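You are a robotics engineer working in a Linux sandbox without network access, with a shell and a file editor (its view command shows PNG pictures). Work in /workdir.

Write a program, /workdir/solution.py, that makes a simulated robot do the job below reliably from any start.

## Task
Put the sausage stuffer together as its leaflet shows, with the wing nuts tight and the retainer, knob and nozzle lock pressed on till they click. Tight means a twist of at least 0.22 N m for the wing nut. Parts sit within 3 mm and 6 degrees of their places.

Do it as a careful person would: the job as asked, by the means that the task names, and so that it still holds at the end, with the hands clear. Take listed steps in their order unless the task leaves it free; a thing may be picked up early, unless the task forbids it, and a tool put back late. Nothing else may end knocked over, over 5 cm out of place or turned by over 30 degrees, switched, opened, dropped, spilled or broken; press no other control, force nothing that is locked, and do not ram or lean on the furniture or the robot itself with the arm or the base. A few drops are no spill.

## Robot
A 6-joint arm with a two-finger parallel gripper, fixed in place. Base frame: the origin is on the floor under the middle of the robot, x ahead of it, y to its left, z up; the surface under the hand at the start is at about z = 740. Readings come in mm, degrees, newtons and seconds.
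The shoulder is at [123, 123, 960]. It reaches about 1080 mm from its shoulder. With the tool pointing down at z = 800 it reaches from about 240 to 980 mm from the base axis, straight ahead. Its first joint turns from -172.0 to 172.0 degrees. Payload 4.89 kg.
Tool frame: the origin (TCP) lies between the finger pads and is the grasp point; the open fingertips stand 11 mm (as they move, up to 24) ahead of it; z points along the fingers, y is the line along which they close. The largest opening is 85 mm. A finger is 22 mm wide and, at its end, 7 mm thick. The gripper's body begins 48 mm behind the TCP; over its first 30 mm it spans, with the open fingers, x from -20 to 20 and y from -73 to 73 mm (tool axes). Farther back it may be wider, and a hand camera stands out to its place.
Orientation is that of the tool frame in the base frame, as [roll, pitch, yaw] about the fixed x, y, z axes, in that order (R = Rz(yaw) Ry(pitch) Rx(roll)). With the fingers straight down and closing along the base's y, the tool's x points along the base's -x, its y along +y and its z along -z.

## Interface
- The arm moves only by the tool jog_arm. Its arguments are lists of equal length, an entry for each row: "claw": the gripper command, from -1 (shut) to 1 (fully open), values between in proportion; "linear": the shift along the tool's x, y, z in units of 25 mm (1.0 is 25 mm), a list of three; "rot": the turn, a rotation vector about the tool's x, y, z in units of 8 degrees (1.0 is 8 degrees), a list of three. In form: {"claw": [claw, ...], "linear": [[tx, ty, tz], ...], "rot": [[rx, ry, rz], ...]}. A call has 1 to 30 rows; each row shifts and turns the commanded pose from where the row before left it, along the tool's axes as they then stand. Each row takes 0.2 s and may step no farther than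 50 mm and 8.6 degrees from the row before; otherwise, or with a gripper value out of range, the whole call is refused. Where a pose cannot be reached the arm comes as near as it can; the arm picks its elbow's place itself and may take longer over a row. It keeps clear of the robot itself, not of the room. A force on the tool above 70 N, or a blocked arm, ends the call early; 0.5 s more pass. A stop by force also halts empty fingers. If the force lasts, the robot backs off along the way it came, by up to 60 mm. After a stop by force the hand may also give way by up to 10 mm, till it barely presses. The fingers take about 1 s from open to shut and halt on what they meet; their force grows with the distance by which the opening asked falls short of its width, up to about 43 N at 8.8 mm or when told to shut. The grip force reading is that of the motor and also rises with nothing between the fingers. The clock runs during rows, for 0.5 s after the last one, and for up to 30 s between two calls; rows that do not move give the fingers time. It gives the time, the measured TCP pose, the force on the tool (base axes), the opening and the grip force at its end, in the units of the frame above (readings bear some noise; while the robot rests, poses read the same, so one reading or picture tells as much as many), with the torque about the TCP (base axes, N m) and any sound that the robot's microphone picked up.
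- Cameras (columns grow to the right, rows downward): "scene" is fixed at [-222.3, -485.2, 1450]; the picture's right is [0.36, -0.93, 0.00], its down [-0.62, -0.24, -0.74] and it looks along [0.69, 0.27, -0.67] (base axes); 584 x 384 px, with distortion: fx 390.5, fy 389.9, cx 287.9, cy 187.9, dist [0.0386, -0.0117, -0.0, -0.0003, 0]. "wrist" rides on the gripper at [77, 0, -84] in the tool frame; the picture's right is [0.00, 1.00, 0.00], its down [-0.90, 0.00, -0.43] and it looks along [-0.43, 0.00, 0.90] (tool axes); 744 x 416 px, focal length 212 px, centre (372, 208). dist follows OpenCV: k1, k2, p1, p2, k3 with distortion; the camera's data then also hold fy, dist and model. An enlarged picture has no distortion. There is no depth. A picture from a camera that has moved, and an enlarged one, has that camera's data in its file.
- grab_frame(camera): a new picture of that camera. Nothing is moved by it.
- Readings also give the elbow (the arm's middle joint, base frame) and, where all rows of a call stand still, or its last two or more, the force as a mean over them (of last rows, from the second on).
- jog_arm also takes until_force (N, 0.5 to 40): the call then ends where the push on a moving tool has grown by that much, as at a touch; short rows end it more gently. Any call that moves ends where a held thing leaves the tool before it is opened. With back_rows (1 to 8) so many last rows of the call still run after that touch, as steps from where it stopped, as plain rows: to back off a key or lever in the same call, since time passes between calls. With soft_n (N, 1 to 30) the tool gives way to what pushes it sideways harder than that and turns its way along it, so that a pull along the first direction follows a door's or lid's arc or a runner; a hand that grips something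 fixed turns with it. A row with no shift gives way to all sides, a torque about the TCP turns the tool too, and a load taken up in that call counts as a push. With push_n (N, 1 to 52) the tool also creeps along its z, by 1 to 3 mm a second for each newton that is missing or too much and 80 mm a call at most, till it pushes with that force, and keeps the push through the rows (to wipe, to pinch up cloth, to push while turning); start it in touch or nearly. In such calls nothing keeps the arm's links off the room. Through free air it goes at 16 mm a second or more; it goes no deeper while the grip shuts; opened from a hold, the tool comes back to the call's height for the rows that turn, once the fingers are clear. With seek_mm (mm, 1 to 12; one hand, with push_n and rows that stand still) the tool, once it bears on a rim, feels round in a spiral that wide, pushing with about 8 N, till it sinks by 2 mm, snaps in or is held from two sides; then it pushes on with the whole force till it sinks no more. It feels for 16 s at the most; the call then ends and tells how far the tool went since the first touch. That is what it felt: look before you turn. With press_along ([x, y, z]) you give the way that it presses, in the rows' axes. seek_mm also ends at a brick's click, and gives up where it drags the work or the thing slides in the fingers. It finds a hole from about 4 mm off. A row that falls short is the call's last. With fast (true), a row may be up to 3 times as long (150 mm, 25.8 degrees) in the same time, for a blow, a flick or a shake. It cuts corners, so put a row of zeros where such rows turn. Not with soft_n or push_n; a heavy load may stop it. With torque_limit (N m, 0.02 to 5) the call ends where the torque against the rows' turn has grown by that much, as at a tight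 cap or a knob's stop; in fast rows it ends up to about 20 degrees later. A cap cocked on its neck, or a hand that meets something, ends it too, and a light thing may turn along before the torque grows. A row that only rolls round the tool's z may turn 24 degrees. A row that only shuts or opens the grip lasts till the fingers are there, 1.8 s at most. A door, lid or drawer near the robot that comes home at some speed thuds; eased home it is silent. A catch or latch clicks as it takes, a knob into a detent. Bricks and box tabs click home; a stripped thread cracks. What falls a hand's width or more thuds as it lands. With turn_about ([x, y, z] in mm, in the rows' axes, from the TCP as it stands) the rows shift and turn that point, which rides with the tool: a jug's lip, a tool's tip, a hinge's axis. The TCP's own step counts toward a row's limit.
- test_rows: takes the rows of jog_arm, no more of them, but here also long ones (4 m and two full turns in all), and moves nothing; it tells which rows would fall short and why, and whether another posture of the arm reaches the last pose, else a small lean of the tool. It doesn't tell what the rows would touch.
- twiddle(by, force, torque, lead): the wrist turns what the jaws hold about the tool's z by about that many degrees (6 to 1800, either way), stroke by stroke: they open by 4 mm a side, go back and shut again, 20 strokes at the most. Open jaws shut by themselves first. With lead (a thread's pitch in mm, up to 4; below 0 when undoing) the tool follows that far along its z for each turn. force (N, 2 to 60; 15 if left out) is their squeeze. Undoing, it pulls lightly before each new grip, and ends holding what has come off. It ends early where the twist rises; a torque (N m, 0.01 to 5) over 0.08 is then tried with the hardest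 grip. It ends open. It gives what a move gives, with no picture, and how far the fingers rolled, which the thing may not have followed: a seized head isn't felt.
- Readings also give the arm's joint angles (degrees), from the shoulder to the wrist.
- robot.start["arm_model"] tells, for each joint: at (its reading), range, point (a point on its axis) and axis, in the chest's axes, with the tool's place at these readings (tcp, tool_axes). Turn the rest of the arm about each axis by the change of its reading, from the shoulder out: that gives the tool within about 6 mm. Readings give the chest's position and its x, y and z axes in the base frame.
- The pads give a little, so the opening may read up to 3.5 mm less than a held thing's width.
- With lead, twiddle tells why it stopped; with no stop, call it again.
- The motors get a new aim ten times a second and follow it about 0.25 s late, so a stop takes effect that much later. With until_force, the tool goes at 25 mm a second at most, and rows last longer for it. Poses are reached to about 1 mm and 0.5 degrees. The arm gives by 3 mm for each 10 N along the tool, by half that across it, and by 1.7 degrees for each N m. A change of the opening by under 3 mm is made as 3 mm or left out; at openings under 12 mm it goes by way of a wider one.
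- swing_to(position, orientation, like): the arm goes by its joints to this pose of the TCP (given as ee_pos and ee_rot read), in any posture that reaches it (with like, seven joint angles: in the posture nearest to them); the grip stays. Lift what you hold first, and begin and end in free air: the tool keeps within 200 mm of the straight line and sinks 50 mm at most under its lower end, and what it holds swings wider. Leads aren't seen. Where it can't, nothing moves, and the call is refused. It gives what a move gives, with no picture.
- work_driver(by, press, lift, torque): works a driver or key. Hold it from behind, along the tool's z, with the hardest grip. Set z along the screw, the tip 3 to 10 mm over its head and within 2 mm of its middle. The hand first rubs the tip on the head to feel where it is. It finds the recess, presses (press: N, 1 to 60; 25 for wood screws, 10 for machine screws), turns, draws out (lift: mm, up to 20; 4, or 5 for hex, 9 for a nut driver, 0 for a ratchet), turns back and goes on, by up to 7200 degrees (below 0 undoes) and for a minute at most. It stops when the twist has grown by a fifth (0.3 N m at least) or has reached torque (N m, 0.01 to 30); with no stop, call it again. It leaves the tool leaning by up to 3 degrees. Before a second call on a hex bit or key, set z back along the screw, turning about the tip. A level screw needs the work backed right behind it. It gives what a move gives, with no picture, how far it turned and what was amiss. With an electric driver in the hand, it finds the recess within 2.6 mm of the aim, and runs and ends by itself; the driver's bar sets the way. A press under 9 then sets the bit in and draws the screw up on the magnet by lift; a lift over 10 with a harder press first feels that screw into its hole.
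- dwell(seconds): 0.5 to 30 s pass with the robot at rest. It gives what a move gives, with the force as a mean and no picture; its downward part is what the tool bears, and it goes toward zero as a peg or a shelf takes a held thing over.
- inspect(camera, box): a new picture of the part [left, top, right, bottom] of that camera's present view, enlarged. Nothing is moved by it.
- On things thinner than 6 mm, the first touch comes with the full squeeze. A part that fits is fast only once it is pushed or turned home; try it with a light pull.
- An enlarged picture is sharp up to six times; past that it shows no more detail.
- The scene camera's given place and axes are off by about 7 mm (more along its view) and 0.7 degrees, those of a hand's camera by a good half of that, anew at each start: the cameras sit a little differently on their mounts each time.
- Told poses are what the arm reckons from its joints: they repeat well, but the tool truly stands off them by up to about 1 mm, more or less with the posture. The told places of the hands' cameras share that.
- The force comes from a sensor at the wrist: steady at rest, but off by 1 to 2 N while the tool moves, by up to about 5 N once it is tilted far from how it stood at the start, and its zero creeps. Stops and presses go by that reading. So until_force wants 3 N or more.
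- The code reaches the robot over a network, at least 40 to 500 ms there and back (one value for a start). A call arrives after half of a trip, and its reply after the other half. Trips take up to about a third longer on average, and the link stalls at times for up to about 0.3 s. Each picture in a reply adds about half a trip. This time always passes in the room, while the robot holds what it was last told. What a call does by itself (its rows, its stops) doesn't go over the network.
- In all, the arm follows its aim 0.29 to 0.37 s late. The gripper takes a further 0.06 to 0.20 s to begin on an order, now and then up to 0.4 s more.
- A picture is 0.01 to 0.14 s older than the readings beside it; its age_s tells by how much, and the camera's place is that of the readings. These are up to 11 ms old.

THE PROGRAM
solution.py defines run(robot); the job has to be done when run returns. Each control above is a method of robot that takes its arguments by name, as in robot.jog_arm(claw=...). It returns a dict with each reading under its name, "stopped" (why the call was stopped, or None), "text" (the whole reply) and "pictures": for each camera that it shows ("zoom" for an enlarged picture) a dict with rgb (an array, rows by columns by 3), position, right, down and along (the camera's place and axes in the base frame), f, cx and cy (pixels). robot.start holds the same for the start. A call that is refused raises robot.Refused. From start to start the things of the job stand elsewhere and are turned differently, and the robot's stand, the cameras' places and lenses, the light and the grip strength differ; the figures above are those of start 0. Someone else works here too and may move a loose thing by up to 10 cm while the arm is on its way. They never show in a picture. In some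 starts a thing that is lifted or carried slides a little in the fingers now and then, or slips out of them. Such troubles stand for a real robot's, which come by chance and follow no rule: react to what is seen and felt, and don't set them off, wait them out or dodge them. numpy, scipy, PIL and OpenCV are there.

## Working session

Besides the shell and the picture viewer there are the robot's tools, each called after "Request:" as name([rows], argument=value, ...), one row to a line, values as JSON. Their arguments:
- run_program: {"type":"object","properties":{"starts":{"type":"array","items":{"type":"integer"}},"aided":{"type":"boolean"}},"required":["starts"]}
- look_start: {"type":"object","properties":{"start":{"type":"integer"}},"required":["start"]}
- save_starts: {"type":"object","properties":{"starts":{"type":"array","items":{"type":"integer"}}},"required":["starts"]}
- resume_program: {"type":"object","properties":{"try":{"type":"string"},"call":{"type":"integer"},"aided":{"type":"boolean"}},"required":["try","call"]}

Start 0 reads:
time: 0.0
ee_pos: [559.0, -103.4, 1004.7]
ee_rot: [180.0, 0.0, -180.0]
wrist_force: [0.0, 0.0, 0.0]
torque: [0.0, 0.0, 0.0]
finger_gap: 85.3
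finger_force: 0.0
joint angles: [-26.9, 3.3, 0.0, 107.2, 110.5, 90.0, -26.9]
elbow: [85.2, -4.9, 1383.9]
chest position: [-0.0, -0.1, 959.8]
chest axes: [[1.0, 0.0, 0.0], [0.0, 1.0, 0.0], [0.0, 0.0, 1.0]]
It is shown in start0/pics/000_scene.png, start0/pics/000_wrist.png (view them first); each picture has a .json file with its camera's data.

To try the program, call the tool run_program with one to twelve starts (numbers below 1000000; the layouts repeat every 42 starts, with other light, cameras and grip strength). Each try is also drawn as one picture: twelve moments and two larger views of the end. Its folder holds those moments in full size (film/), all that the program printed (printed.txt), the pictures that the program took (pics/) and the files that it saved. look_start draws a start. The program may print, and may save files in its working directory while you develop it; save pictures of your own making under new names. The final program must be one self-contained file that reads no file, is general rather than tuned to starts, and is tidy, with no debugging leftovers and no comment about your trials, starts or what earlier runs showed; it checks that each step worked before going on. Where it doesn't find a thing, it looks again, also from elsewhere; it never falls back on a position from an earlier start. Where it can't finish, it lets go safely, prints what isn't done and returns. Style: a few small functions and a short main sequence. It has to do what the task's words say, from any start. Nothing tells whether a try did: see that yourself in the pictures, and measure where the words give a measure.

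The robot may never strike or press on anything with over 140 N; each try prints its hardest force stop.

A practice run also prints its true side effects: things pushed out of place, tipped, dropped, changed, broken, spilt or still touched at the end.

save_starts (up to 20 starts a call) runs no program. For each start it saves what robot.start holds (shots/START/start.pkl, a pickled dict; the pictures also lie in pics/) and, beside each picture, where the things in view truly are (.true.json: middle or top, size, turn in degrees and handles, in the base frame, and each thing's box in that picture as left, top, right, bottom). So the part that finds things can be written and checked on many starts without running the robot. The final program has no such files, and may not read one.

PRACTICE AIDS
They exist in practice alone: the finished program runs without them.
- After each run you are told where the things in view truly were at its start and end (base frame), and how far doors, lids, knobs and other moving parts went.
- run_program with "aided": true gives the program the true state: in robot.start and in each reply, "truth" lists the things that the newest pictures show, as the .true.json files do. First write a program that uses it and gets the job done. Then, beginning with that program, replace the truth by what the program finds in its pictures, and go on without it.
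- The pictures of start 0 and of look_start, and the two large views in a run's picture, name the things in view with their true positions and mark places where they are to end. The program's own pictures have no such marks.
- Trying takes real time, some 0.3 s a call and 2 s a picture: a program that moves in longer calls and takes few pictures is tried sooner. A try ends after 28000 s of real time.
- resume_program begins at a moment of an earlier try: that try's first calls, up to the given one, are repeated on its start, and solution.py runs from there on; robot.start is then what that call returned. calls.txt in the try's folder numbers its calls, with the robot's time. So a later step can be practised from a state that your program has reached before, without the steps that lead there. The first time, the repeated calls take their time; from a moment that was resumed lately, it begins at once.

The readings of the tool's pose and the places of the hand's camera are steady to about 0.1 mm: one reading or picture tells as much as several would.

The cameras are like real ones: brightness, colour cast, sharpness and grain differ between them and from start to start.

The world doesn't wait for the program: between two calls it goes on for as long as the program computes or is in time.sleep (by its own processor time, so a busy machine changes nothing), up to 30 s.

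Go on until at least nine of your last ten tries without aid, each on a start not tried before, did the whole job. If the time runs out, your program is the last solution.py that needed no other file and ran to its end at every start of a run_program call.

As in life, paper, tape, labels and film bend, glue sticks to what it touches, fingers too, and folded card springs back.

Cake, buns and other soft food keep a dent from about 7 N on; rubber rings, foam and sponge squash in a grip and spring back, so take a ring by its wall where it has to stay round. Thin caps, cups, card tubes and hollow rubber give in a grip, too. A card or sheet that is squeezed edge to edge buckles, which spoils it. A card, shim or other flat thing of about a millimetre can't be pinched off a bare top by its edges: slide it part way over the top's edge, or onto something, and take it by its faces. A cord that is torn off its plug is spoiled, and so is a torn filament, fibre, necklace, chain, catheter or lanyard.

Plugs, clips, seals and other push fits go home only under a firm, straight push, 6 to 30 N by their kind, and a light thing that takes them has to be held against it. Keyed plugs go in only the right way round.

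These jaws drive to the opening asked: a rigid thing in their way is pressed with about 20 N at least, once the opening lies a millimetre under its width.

```bash
cd /workdir && ls -laR . | head -50 && cat start0/pics/*.json
```

```text
.:
total 16
drwxr-xr-x  4 agent agent 4096 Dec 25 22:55 .
drwxr-xr-x 22 root  root  4096 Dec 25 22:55 ..
drwxr-xr-x  2 agent agent 4096 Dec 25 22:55 pics
drwxr-xr-x  3 agent agent 4096 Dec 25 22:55 start0

./pics:
total 8
drwxr-xr-x 2 agent agent 4096 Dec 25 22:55 .
drwxr-xr-x 4 agent agent 4096 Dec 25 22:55 ..

./start0:
total 12
drwxr-xr-x 3 agent agent 4096 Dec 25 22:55 .
drwxr-xr-x 4 agent agent 4096 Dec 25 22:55 ..
drwxr-xr-x 2 agent agent 4096 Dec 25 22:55 pics

./start0/pics:
total 792
drwxr-xr-x 2 agent agent   4096 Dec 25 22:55 .
drwxr-xr-x 3 agent agent   4096 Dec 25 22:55 ..
-rw-r--r-- 1 agent agent    275 Jan  1  1970 000_scene.json
-rw-r--r-- 1 agent agent 304132 Jan  1  1970 000_scene.png
-rw-r--r-- 1 agent agent    193 Jan  1  1970 000_wrist.json
-rw-r--r-- 1 agent agent 487214 Jan  1  1970 000_wrist.png
{"position": [-222.3, -485.2, 1450.0], "right": [0.3626, -0.9319, 0.0], "down": [-0.6239, -0.2428, -0.7428], "along": [0.6922, 0.2694, -0.6695], "f": 390.5, "cx": 287.9, "cy": 187.9, "fy": 389.9, "dist": [0.0386, -0.0117, -0.0, -0.0003, 0], "model": "radial", "age_s": 0.077}{"position": [481.7, -103.0, 1089.3], "right": [-0.0003, 1.0, -0.001], "down": [0.903, 0.0007, 0.4296], "along": [0.4296, -0.0008, -0.903], "f": 211.7, "cx": 372.0, "cy": 208.0, "age_s": 0.095}
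```

View /workdir/start0/pics/000_scene.png

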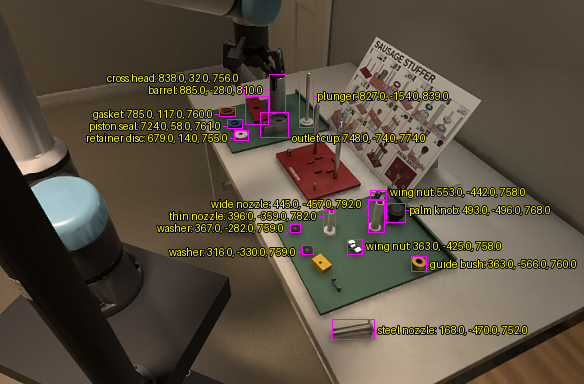

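View /workdir/start0/pics/000_wrist.png

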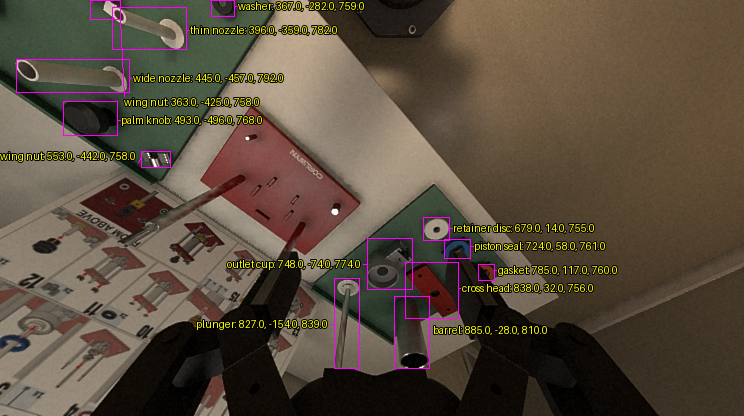

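Request:
save_starts(starts=[0,1,2,3,4,5,6,7,8,9,10,11,12,13,14,15,16,17,18,19])

```text
shots/0: start.pkl, pics/000_scene.true.json, pics/000_wrist.true.json
shots/1: start.pkl, pics/000_scene.true.json, pics/000_wrist.true.json
shots/2: start.pkl, pics/000_scene.true.json, pics/000_wrist.true.json
shots/3: start.pkl, pics/000_scene.true.json, pics/000_wrist.true.json
shots/4: start.pkl, pics/000_scene.true.json, pics/000_wrist.true.json
shots/5: start.pkl, pics/000_scene.true.json, pics/000_wrist.true.json
shots/6: start.pkl, pics/000_scene.true.json, pics/000_wrist.true.json
shots/7: start.pkl, pics/000_scene.true.json, pics/000_wrist.true.json
shots/8: start.pkl, pics/000_scene.true.json, pics/000_wrist.true.json
shots/9: start.pkl, pics/000_scene.true.json, pics/000_wrist.true.json
shots/10: start.pkl, pics/000_scene.true.json, pics/000_wrist.true.json
shots/11: start.pkl, pics/000_scene.true.json, pics/000_wrist.true.json
shots/12: start.pkl, pics/000_scene.true.json, pics/000_wrist.true.json
shots/13: start.pkl, pics/000_scene.true.json, pics/000_wrist.true.json
shots/14: start.pkl, pics/000_scene.true.json, pics/000_wrist.true.json
shots/15: start.pkl, pics/000_scene.true.json, pics/000_wrist.true.json
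shots/16: start.pkl, pics/000_scene.true.json, pics/000_wrist.true.json
shots/17: start.pkl, pics/000_scene.true.json, pics/000_wrist.true.json
shots/18: start.pkl, pics/000_scene.true.json, pics/000_wrist.true.json
shots/19: start.pkl, pics/000_scene.true.json, pics/000_wrist.true.json
```

Request:
look_start(start=1)

```text
time: 0.0
ee_pos: [178.3, -446.7, 1047.7]
ee_rot: [-180.0, 0.0, 180.0]
wrist_force: [0.0, 0.0, 0.0]
torque: [0.0, 0.0, 0.0]
finger_gap: 85.2
finger_force: 0.2
joint angles: [-92.0, -5.2, 0.0, 109.0, 103.8, 90.0, -92.1]
elbow: [68.1, 38.0, 1383.0]
chest position: [0.1, -0.1, 959.9]
chest axes: [[1.0, 0.0, 0.0], [0.0, 1.0, 0.0], [0.0, 0.0, 1.0]]
pictures: runs/002_start1/pics/000_scene.png, runs/002_start1/pics/000_wrist.png
```

```bash
cd /workdir && nproc && free -g && python3 -c "import cv2, numpy, scipy, PIL; print(cv2.__version__, numpy.__version__, scipy.__version__, PIL.__version__)"; python3 --version; pip list 2>/dev/null
```

```text
2
               total        used        free      shared  buff/cache   available
Mem:               3           0           3           0           0           3
Swap:              0           0           0
4.12.0 2.3.5 1.16.1 12.3.0
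Python 3.13.15
```

View /workdir/runs/002_start1/pics/000_scene.png

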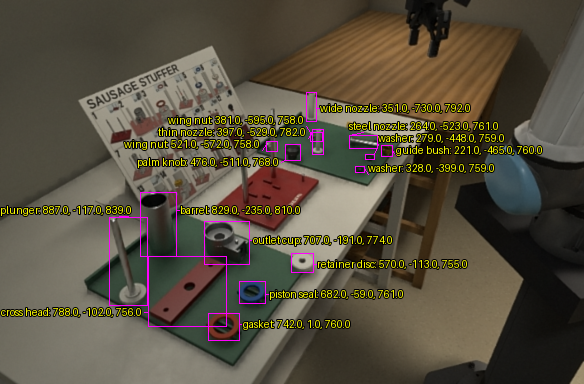

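View /workdir/runs/002_start1/pics/000_wrist.png

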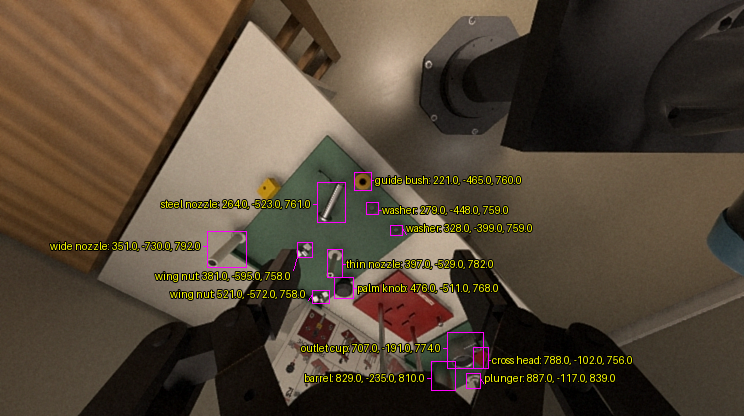

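```bash
cd /workdir && ls -R shots/0 && cat shots/0/pics/000_scene.true.json && echo && cat shots/0/pics/000_wrist.true.json && python3 -c "
import pickle
d=pickle.load(open('shots/0/start.pkl','rb'))
for k,v in d.items():
    if k=='pictures':
        for c,p in v.items(): print(c,{kk:(vv if kk!='rgb' else vv.shape) for kk,vv in p.items()})
    else: print(k,repr(v))
"
```

```text
shots/0:
pics
start.pkl

shots/0/pics:
000_scene.json
000_scene.png
000_scene.true.json
000_wrist.json
000_wrist.png
000_wrist.true.json
{"time_s": 0.0, "things": [{"name": "outlet cup", "centre": [748.0, -74.0, 774.0], "size": [59.0, 88.0, 48.0], "yaw": -136.0, "tilt": 0, "foot_top_z": [750.0, 798.0], "box": [260, 112, 288, 137]}, {"name": "gasket", "centre": [785.0, 117.0, 760.0], "size": [52.0, 52.0, 5.0], "yaw": -136.0, "tilt": 0, "foot_top_z": [758.0, 763.0], "box": [219, 107, 235, 116]}, {"name": "plunger", "centre": [827.0, -154.0, 839.0], "size": [46.0, 46.0, 178.0], "yaw": -136.0, "tilt": 0, "foot_top_z": [750.0, 928.0], "box": [299, 71, 313, 127]}, {"name": "piston seal", "centre": [724.0, 58.0, 761.0], "size": [46.0, 46.0, 6.0], "yaw": -136.0, "tilt": 0, "foot_top_z": [758.0, 764.0], "box": [227, 119, 242, 128]}, {"name": "barrel", "centre": [885.0, -28.0, 810.0], "size": [52.0, 52.0, 120.0], "yaw": -135.0, "tilt": 0, "foot_top_z": [750.0, 870.0], "box": [269, 74, 285, 112]}, {"name": "cross head", "centre": [838.0, 32.0, 756.0], "size": [156.0, 48.0, 12.0], "yaw": 37.0, "tilt": 0, "foot_top_z": [750.0, 762.0], "box": [245, 96, 268, 124]}, {"name": "guide bush", "centre": [363.0, -566.0, 760.0], "size": [30.0, 30.0, 21.0], "yaw": -63.0, "tilt": 0, "foot_top_z": [750.0, 771.0], "box": [411, 256, 426, 271]}, {"name": "washer", "centre": [367.0, -282.0, 759.0], "size": [24.0, 24.0, 3.0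], "yaw": -137.0, "tilt": 0, "foot_top_z": [758.0, 761.0], "box": [290, 224, 300, 232]}, {"name": "washer", "centre": [316.0, -330.0, 759.0], "size": [24.0, 24.0, 3.0], "yaw": -137.0, "tilt": 0, "foot_top_z": [758.0, 761.0], "box": [302, 245, 313, 254]}, {"name": "steel nozzle", "centre": [168.0, -470.0, 752.0], "size": [30.0, 75.0, 30.0], "yaw": 50.0, "tilt": 103, "foot_top_z": [730.0, 773.0], "box": [332, 319, 374, 339]}, {"name": "wide nozzle", "centre": [445.0, -457.0, 792.0], "size": [30.0, 30.0, 85.0], "yaw": 70.0, "tilt": 0, "foot_top_z": [750.0, 835.0], "box": [368, 199, 384, 232]}, {"name": "thin nozzle", "centre": [396.0, -359.0, 782.0], "size": [30.0, 30.0, 65.0], "yaw": -142.0, "tilt": 0, "foot_top_z": [750.0, 815.0], "box": [323, 210, 335, 235]}, {"name": "retainer disc", "centre": [679.0, 14.0, 755.0], "size": [44.0, 44.0, 11.0], "yaw": -120.0, "tilt": 0, "foot_top_z": [750.0, 761.0], "box": [234, 130, 248, 140]}, {"name": "wing nut", "centre": [553.0, -442.0, 758.0], "size": [38.0, 17.0, 21.0], "yaw": -94.0, "tilt": 90, "foot_top_z": [750.0, 767.0], "box": [370, 190, 386, 200]}, {"name": "wing nut", "centre": [363.0, -425.0, 758.0], "size": [38.0, 17.0, 21.0], "yaw": 49.0, "tilt": 90, "foot_top_z": [750.0, 767.0], "box": [347, 239, 362, 254]}, {"name": "palm knob", "centre": [493.0, -496.0, 768.0], "size": [42.0, 42.0, 37.0], "yaw": 31.0, "tilt": 0, "foot_top_z": [750.0, 787.0], "box": [386, 203, 405, 222]}]}
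{"time_s": 0.0, "things": [{"name": "outlet cup", "centre": [748.0, -74.0, 774.0], "size": [59.0, 88.0, 48.0], "yaw": -136.0, "tilt": 0, "foot_top_z": [750.0, 798.0], "box": [367, 238, 412, 289]}, {"name": "gasket", "centre": [785.0, 117.0, 760.0], "size": [52.0, 52.0, 5.0], "yaw": -136.0, "tilt": 0, "foot_top_z": [758.0, 763.0], "box": [478, 264, 494, 280]}, {"name": "plunger", "centre": [827.0, -154.0, 839.0], "size": [46.0, 46.0, 178.0], "yaw": -136.0, "tilt": 0, "foot_top_z": [750.0, 928.0], "box": [334, 278, 359, 368]}, {"name": "piston seal", "centre": [724.0, 58.0, 761.0], "size": [46.0, 46.0, 6.0], "yaw": -136.0, "tilt": 0, "foot_top_z": [758.0, 764.0], "box": [444, 239, 470, 258]}, {"name": "barrel", "centre": [885.0, -28.0, 810.0], "size": [52.0, 52.0, 120.0], "yaw": -135.0, "tilt": 0, "foot_top_z": [750.0, 870.0], "box": [394, 296, 429, 368]}, {"name": "cross head", "centre": [838.0, 32.0, 756.0], "size": [156.0, 48.0, 12.0], "yaw": 37.0, "tilt": 0, "foot_top_z": [750.0, 762.0], "box": [405, 262, 458, 318]}, {"name": "guide bush", "centre": [363.0, -566.0, 760.0], "size": [30.0, 30.0, 21.0], "yaw": -63.0, "tilt": 0, "foot_top_z": [750.0, 771.0]}, {"name": "washer", "centre": [367.0, -282.0, 759.0], "size": [24.0, 24.0, 3.0], "yaw": -137.0, "tilt": 0, "foot_top_z": [758.0, 761.0], "box": [211, 0, 234, 16]}, {"name": "washer", "centre": [316.0, -330.0, 759.0], "size": [24.0, 24.0, 3.0], "yaw": -137.0, "tilt": 0, "foot_top_z": [758.0, 761.0]}, {"name": "steel nozzle", "centre": [168.0, -470.0, 752.0], "size": [30.0, 75.0, 30.0], "yaw": 50.0, "tilt": 103, "foot_top_z": [730.0, 773.0]}, {"name": "wide nozzle", "centre": [445.0, -457.0, 792.0], "size": [30.0, 30.0, 85.0], "yaw": 70.0, "tilt": 0, "foot_top_z": [750.0, 835.0], "box": [16, 59, 129, 92]}, {"name": "thin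 nozzle", "centre": [396.0, -359.0, 782.0], "size": [30.0, 30.0, 65.0], "yaw": -142.0, "tilt": 0, "foot_top_z": [750.0, 815.0], "box": [112, 7, 186, 49]}, {"name": "retainer disc", "centre": [679.0, 14.0, 755.0], "size": [44.0, 44.0, 11.0], "yaw": -120.0, "tilt": 0, "foot_top_z": [750.0, 761.0], "box": [423, 217, 449, 240]}, {"name": "wing nut", "centre": [553.0, -442.0, 758.0], "size": [38.0, 17.0, 21.0], "yaw": -94.0, "tilt": 90, "foot_top_z": [750.0, 767.0], "box": [141, 151, 170, 167]}, {"name": "wing nut", "centre": [363.0, -425.0, 758.0], "size": [38.0, 17.0, 21.0], "yaw": 49.0, "tilt": 90, "foot_top_z": [750.0, 767.0], "box": [90, 0, 120, 19]}, {"name": "palm knob", "centre": [493.0, -496.0, 768.0], "size": [42.0, 42.0, 37.0], "yaw": 31.0, "tilt": 0, "foot_top_z": [750.0, 787.0], "box": [63, 101, 117, 135]}]}stopped None
text 'time: 0.0\nee_pos: [559.0, -103.4, 1004.7]\nee_rot: [180.0, 0.0, -180.0]\nwrist_force: [0.0, 0.0, 0.0]\ntorque: [0.0, 0.0, 0.0]\nfinger_gap: 85.3\nfinger_force: 0.0\njoint angles: [-26.9, 3.3, 0.0, 107.2, 110.5, 90.0, -26.9]\nelbow: [85.2, -4.9, 1383.9]\nchest position: [-0.0, -0.1, 959.8]\nchest axes: [[1.0, 0.0, 0.0], [0.0, 1.0, 0.0], [0.0, 0.0, 1.0]]'
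time 0.0
ee_pos [559.0, -103.4, 1004.7]
ee_rot [180.0, 0.0, -180.0]
wrist_force [0.0, 0.0, 0.0]
torque [0.0, 0.0, 0.0]
finger_gap 85.3
finger_force 0.0
joint angles [-26.9, 3.3, 0.0, 107.2, 110.5, 90.0, -26.9]
elbow [85.2, -4.9, 1383.9]
chest position [-0.0, -0.1, 959.8]
chest axes [[1.0, 0.0, 0.0], [0.0, 1.0, 0.0], [0.0, 0.0, 1.0]]
scene {'position': array([-222.3, -485.2, 1450. ]), 'right': array([ 0.3626, -0.9319,  0.    ]), 'down': array([-0.6239, -0.2428, -0.7428]), 'along': array([ 0.6922,  0.2694, -0.6695]), 'f': 390.5, 'cx': 287.9, 'cy': 187.9, 'fy': 389.9, 'dist': array([ 0.0386, -0.0117, -0.    , -0.0003,  0.    ]), 'model': 'radial', 'age_s': 0.077, 'rgb': (384, 584, 3)}
wrist {'position': array([ 481.7, -103. , 1089.3]), 'right': array([-3.e-04,  1.e+00, -1.e-03]), 'down': array([9.030e-01, 7.000e-04, 4.296e-01]), 'along': array([ 4.296e-01, -8.000e-04, -9.030e-01]), 'f': 211.7, 'cx': 372.0, 'cy': 208.0, 'age_s': 0.095, 'rgb': (416, 744, 3)}
arm_model {'at': [-26.95, 3.32, 0.0, 107.2, 110.5, 90.0, -26.95], 'range': [[-170.0, 170.0], [-95.0, 112.0], [0.0, 0.0], [2.0, 164.0], [-66.0, 273.0], [-170.0, 170.0], [-175.0, 175.0]], 'point': [[60.0, 0.0, 0.0], [122.5, 123.0, 0.0], [122.5, 123.0, 0.0], [85.1, -4.9, 424.3], [412.4, -171.3, 286.9], [469.9, -58.1, 286.9], [559.1, -103.4, 186.9]], 'axis': [[0.0, 0.0, 1.0], [0.4532, 0.8914, 0.0], [0.0, 0.0, 0.0], [0.4532, 0.8914, 0.0], [-0.4532, -0.8914, 0.0], [-0.8914, 0.4532, 0.0002], [-0.0002, 0.0001, -1.0]], 'slides': [False, False, False, False, False, False, False], 'tcp': [559.0, -103.4, 44.8], 'tool_axes': [[-1.0, 0.0, 0.0002], [0.0, 1.0, 0.0001], [-0.0002, 0.0001, -1.0]]}
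```

```bash
cd /workdir && mkdir -p dev && cat > dev/sheet.py <<'E'
import pickle,sys,numpy as np
from PIL import Image
def sheet(ids,cam,out,cols=3):
    ims=[pickle.load(open(f'/workdir/shots/{i}/start.pkl','rb'))['pictures'][cam]['rgb'] for i in ids]
    h=max(i.shape[0] for i in ims);w=max(i.shape[1] for i in ims)
    rows=(len(ims)+cols-1)//cols
    S=np.zeros((rows*h,cols*w,3),np.uint8)
    for k,im in enumerate(ims): S[k//cols*h:k//cols*h+im.shape[0],k%cols*w:k%cols*w+im.shape[1]]=im
    Image.fromarray(S).save(out)
if __name__=='__main__':
    sheet(range(int(sys.argv[1]),int(sys.argv[2])),sys.argv[3],sys.argv[4])
E
python3 dev/sheet.py 0 12 scene dev/s.png
cat > solution.py <<'E'
def run(robot):
    for box in ([335,30,485,215],[360,40,440,110],[400,60,480,140],[340,90,420,160],[380,120,460,200],[210,60,330,160],[270,130,370,210],[280,180,460,320]):
        r=robot.inspect(camera='scene',box=box)
        print(r['text'], {k:v for k,v in r['pictures']['zoom'].items() if k!='rgb'}, r['pictures']['zoom']['rgb'].shape)
E
```

```text
(no output)
```

View /workdir/dev/s.png

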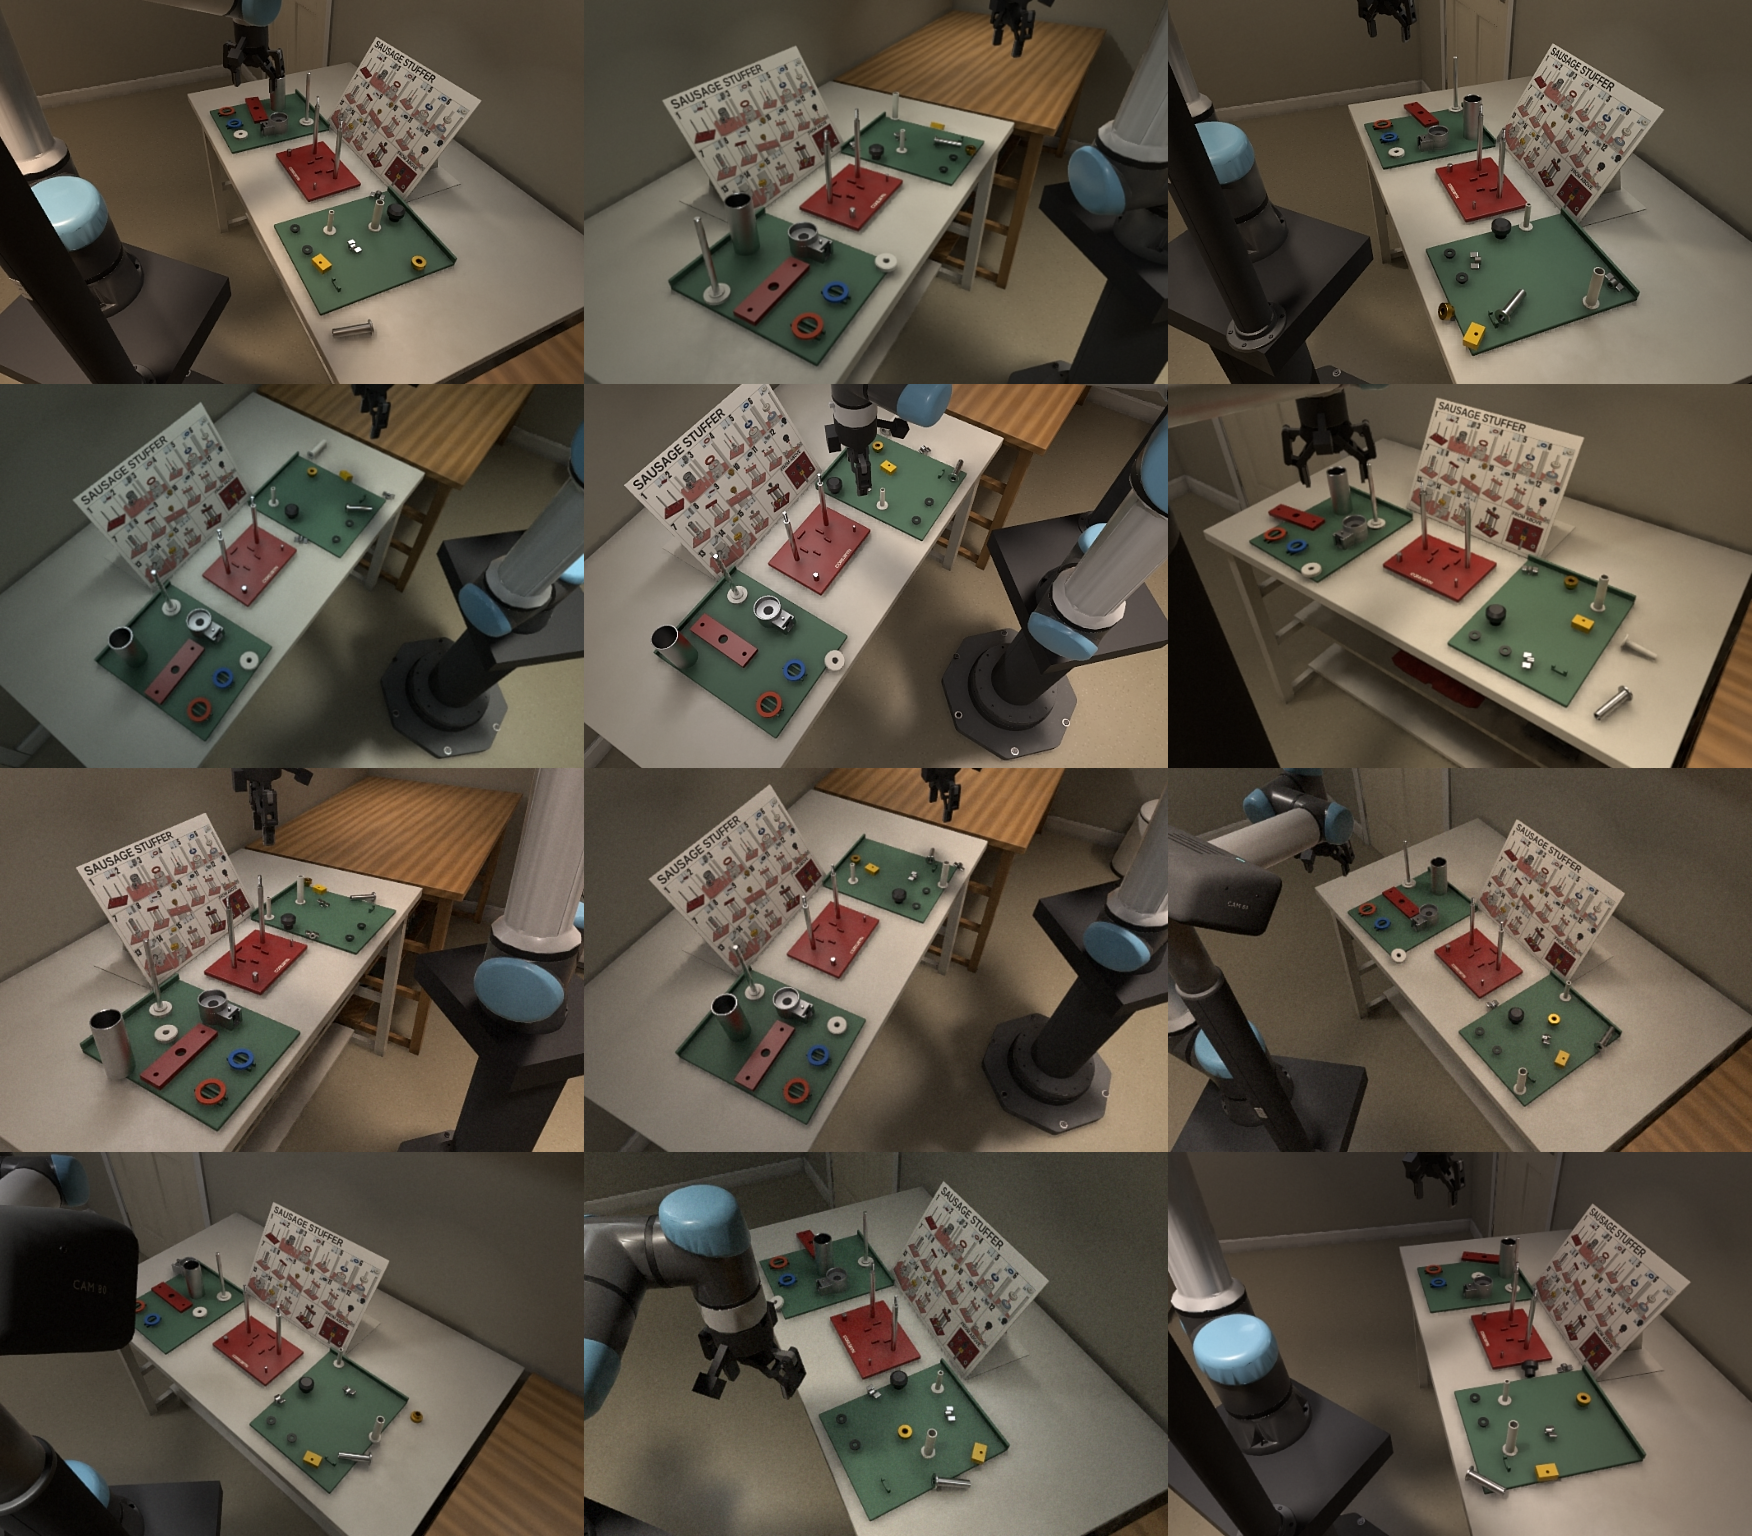

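Request:
run_program(starts=[0], aided=true)

```text
start 0: the program ran to its end; ended at 1 s after 8 calls; force stops 0; side effects: none; picture: runs/003_start0/film.png
truly, at the start (base frame, mm): outlet cup middle [748.0, -74.0, 774.0], turned -136.0 degrees; gasket middle [785.0, 117.0, 760.0], turned -136.0 degrees; plunger middle [827.0, -154.0, 839.0], turned -136.0 degrees; piston seal middle [724.0, 58.0, 761.0], turned -136.0 degrees; barrel middle [885.0, -28.0, 810.0], turned -135.0 degrees; cross head middle [838.0, 32.0, 756.0], turned 37.0 degrees; guide bush middle [363.0, -566.0, 760.0], turned -63.0 degrees; washer middle [367.0, -282.0, 759.0], turned -137.0 degrees; washer middle [316.0, -330.0, 759.0], turned -137.0 degrees; steel nozzle middle [168.0, -470.0, 752.0], turned 50.0 degrees; wide nozzle middle [445.0, -457.0, 792.0], turned 70.0 degrees; thin nozzle middle [396.0, -359.0, 782.0], turned -142.0 degrees; retainer disc middle [679.0, 14.0, 755.0], turned -120.0 degrees; wing nut middle [553.0, -442.0, 758.0], turned -94.0 degrees; wing nut middle [363.0, -425.0, 758.0], turned 49.0 degrees; palm knob middle [493.0, -496.0, 768.0], turned 31.0 degrees
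truly, at the end (base frame, mm): outlet cup middle [748.0, -74.0, 774.0], turned -136.0 degrees; gasket middle [785.0, 117.0, 760.0], turned -136.0 degrees; plunger middle [827.0, -154.0, 839.0], turned -136.0 degrees; piston seal middle [724.0, 58.0, 761.0], turned -136.0 degrees; barrel middle [885.0, -28.0, 810.0], turned -135.0 degrees; cross head middle [838.0, 32.0, 756.0], turned 37.0 degrees; guide bush middle [363.0, -566.0, 760.0], turned -63.0 degrees; washer middle [367.0, -282.0, 759.0], turned -137.0 degrees; washer middle [316.0, -330.0, 759.0], turned -137.0 degrees; steel nozzle middle [168.0, -470.0, 752.0], turned 50.0 degrees; wide nozzle middle [445.0, -457.0, 792.0], turned 70.0 degrees; thin nozzle middle [396.0, -359.0, 782.0], turned -142.0 degrees; retainer disc middle [679.0, 14.0, 755.0], turned -120.0 degrees; wing nut middle [553.0, -442.0, 758.0], turned -94.0 degrees; wing nut middle [363.0, -425.0, 758.0], turned 49.0 degrees; palm knob middle [493.0, -496.0, 768.0], turned 31.0 degrees
2.09 times; it has an f, cx and cy of its own {'position': array([-222.3, -485.2, 1450. ]), 'right': array([ 0.3626, -0.9319,  0.    ]), 'down': array([-0.6239, -0.2428, -0.7428]), 'along': array([ 0.6922,  0.2694, -0.6695]), 'f': 816.2, 'cx': 38.8, 'cy': 328.2, 'age_s': 0.103} (385, 584, 3)
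5.53 times; it has an f, cx and cy of its own {'position': array([-222.3, -485.2, 1450. ]), 'right': array([ 0.3626, -0.9319,  0.    ]), 'down': array([-0.6239, -0.2428, -0.7428]), 'along': array([ 0.6922,  0.2694, -0.6695]), 'f': 2158.7, 'cx': -323.9, 'cy': 813.5, 'age_s': 0.076} (385, 584, 3)
4.83 times; it has an f, cx and cy of its own {'position': array([-222.3, -485.2, 1450. ]), 'right': array([ 0.3626, -0.9319,  0.    ]), 'down': array([-0.6239, -0.2428, -0.7428]), 'along': array([ 0.6922,  0.2694, -0.6695]), 'f': 1885.8, 'cx': -436.8, 'cy': 614.5, 'age_s': 0.092} (385, 584, 3)
5.51 times; it has an f, cx and cy of its own {'position': array([-222.3, -485.2, 1450. ]), 'right': array([ 0.3626, -0.9319,  0.    ]), 'down': array([-0.6239, -0.2428, -0.7428]), 'along': array([ 0.6922,  0.2694, -0.6695]), 'f': 2151.1, 'cx': -213.5, 'cy': 538.4, 'age_s': 0.088} (385, 584, 3)
4.82 times; it has an f, cx and cy of its own {'position': array([-222.3, -485.2, 1450. ]), 'right': array([ 0.3626, -0.9319,  0.    ]), 'down': array([-0.6239, -0.2428, -0.7428]), 'along': array([ 0.6922,  0.2694, -0.6695]), 'f': 1882.0, 'cx': -341.4, 'cy': 326.5, 'age_s': 0.095} (385, 584, 3)
3.86 times; it has an f, cx and cy of its own {'position': array([-222.3, -485.2, 1450. ]), 'right': array([ 0.3626, -0.9319,  0.    ]), 'down': array([-0.6239, -0.2428, -0.7428]), 'along': array([ 0.6922,  0.2694, -0.6695]), 'f': 1507.7, 'cx': 360.9, 'cy': 492.5, 'age_s': 0.101} (385, 584, 3)
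4.81 times; it has an f, cx and cy of its own {'position': array([-222.3, -485.2, 1450. ]), 'right': array([ 0.3626, -0.9319,  0.    ]), 'down': array([-0.6239, -0.2428, -0.7428]), 'along': array([ 0.6922,  0.2694, -0.6695]), 'f': 1878.1, 'cx': 137.8, 'cy': 278.5, 'age_s': 0.097} (385, 584, 3)
2.76 times; it has an f, cx and cy of its own {'position': array([-222.3, -485.2, 1450. ]), 'right': array([ 0.3626, -0.9319,  0.    ]), 'down': array([-0.6239, -0.2428, -0.7428]), 'along': array([ 0.6922,  0.2694, -0.6695]), 'f': 1076.1, 'cx': 67.2, 'cy': 21.8, 'age_s': 0.093} (385, 584, 3)
```

```bash
cd /workdir && ls -R runs/003_start0; cat runs/003_start0/calls.txt; cat runs/003_start0/printed.txt | head -5
```

```text
runs/003_start0:
calls.txt
film
film.png
pics
printed.txt
solution.py

runs/003_start0/film:
00_0s.png
01_0s.png
02_0s.png
03_0s.png
04_0s.png
05_0s.png
06_1s.png
07_1s.png
08_1s.png
09_1s.png
10_1s.png
11_1s.png

runs/003_start0/pics:
000_scene.json
000_scene.png
000_wrist.json
000_wrist.png
001_zoom.json
001_zoom.png
002_zoom.json
002_zoom.png
003_zoom.json
003_zoom.png
004_zoom.json
004_zoom.png
005_zoom.json
005_zoom.png
006_zoom.json
006_zoom.png
007_zoom.json
007_zoom.png
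008_zoom.json
008_zoom.png
1 0.1 s inspect
2 0.2 s inspect
3 0.3 s inspect
4 0.5 s inspect
5 0.6 s inspect
6 0.8 s inspect
7 0.9 s inspect
8 1.0 s inspect
2.09 times; it has an f, cx and cy of its own {'position': array([-222.3, -485.2, 1450. ]), 'right': array([ 0.3626, -0.9319,  0.    ]), 'down': array([-0.6239, -0.2428, -0.7428]), 'along': array([ 0.6922,  0.2694, -0.6695]), 'f': 816.2, 'cx': 38.8, 'cy': 328.2, 'age_s': 0.103} (385, 584, 3)
5.53 times; it has an f, cx and cy of its own {'position': array([-222.3, -485.2, 1450. ]), 'right': array([ 0.3626, -0.9319,  0.    ]), 'down': array([-0.6239, -0.2428, -0.7428]), 'along': array([ 0.6922,  0.2694, -0.6695]), 'f': 2158.7, 'cx': -323.9, 'cy': 813.5, 'age_s': 0.076} (385, 584, 3)
4.83 times; it has an f, cx and cy of its own {'position': array([-222.3, -485.2, 1450. ]), 'right': array([ 0.3626, -0.9319,  0.    ]), 'down': array([-0.6239, -0.2428, -0.7428]), 'along': array([ 0.6922,  0.2694, -0.6695]), 'f': 1885.8, 'cx': -436.8, 'cy': 614.5, 'age_s': 0.092} (385, 584, 3)
5.51 times; it has an f, cx and cy of its own {'position': array([-222.3, -485.2, 1450. ]), 'right': array([ 0.3626, -0.9319,  0.    ]), 'down': array([-0.6239, -0.2428, -0.7428]), 'along': array([ 0.6922,  0.2694, -0.6695]), 'f': 2151.1, 'cx': -213.5, 'cy': 538.4, 'age_s': 0.088} (385, 584, 3)
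4.82 times; it has an f, cx and cy of its own {'position': array([-222.3, -485.2, 1450. ]), 'right': array([ 0.3626, -0.9319,  0.    ]), 'down': array([-0.6239, -0.2428, -0.7428]), 'along': array([ 0.6922,  0.2694, -0.6695]), 'f': 1882.0, 'cx': -341.4, 'cy': 326.5, 'age_s': 0.095} (385, 584, 3)
```

View /workdir/runs/003_start0/film.png

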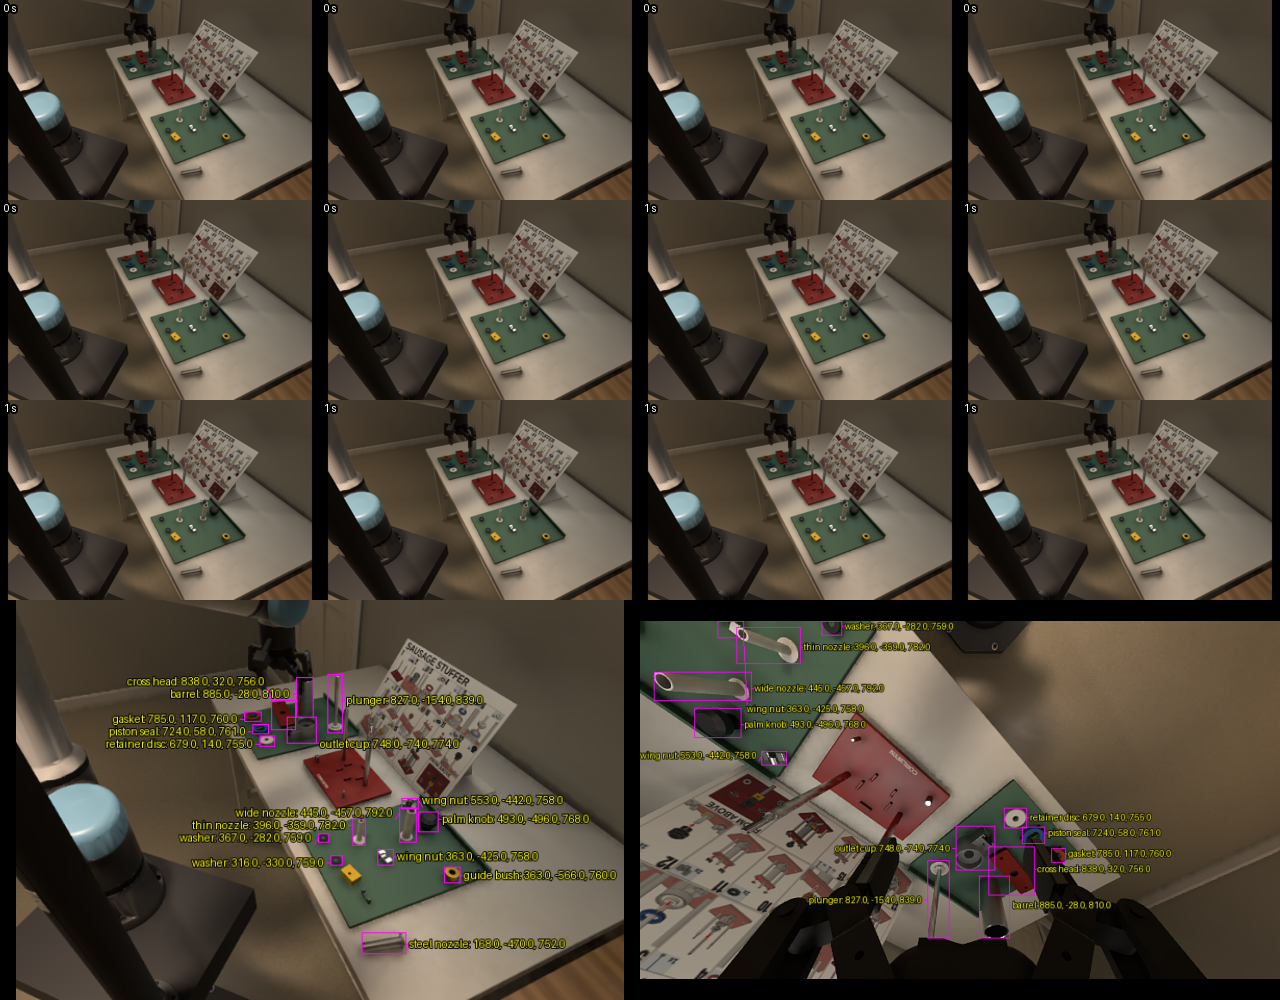

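```bash
cd /workdir && cat > dev/mont.py <<'E'
import sys
from PIL import Image, ImageDraw
def mont(files,out,cols=3,scale=1.0):
    ims=[Image.open(f).convert('RGB') for f in files]
    if scale!=1: ims=[i.resize((int(i.width*scale),int(i.height*scale)),Image.LANCZOS) for i in ims]
    w=max(i.width for i in ims);h=max(i.height for i in ims)
    rows=(len(ims)+cols-1)//cols
    S=Image.new('RGB',(cols*w,rows*h))
    for k,(im,f) in enumerate(zip(ims,files)):
        S.paste(im,(k%cols*w,k//cols*h)); ImageDraw.Draw(S).text((k%cols*w+3,k//cols*h+2),'/'.join(f.split('/')[-3:]).replace('pics/',''),fill=(255,255,0))
    S.save(out)
if __name__=='__main__':
    mont(sys.argv[4:],sys.argv[1],int(sys.argv[2]),float(sys.argv[3]))
E
python3 dev/mont.py dev/m.png 2 1.5 runs/003_start0/pics/00[1-8]_zoom.png
```

```text
(no output)
```

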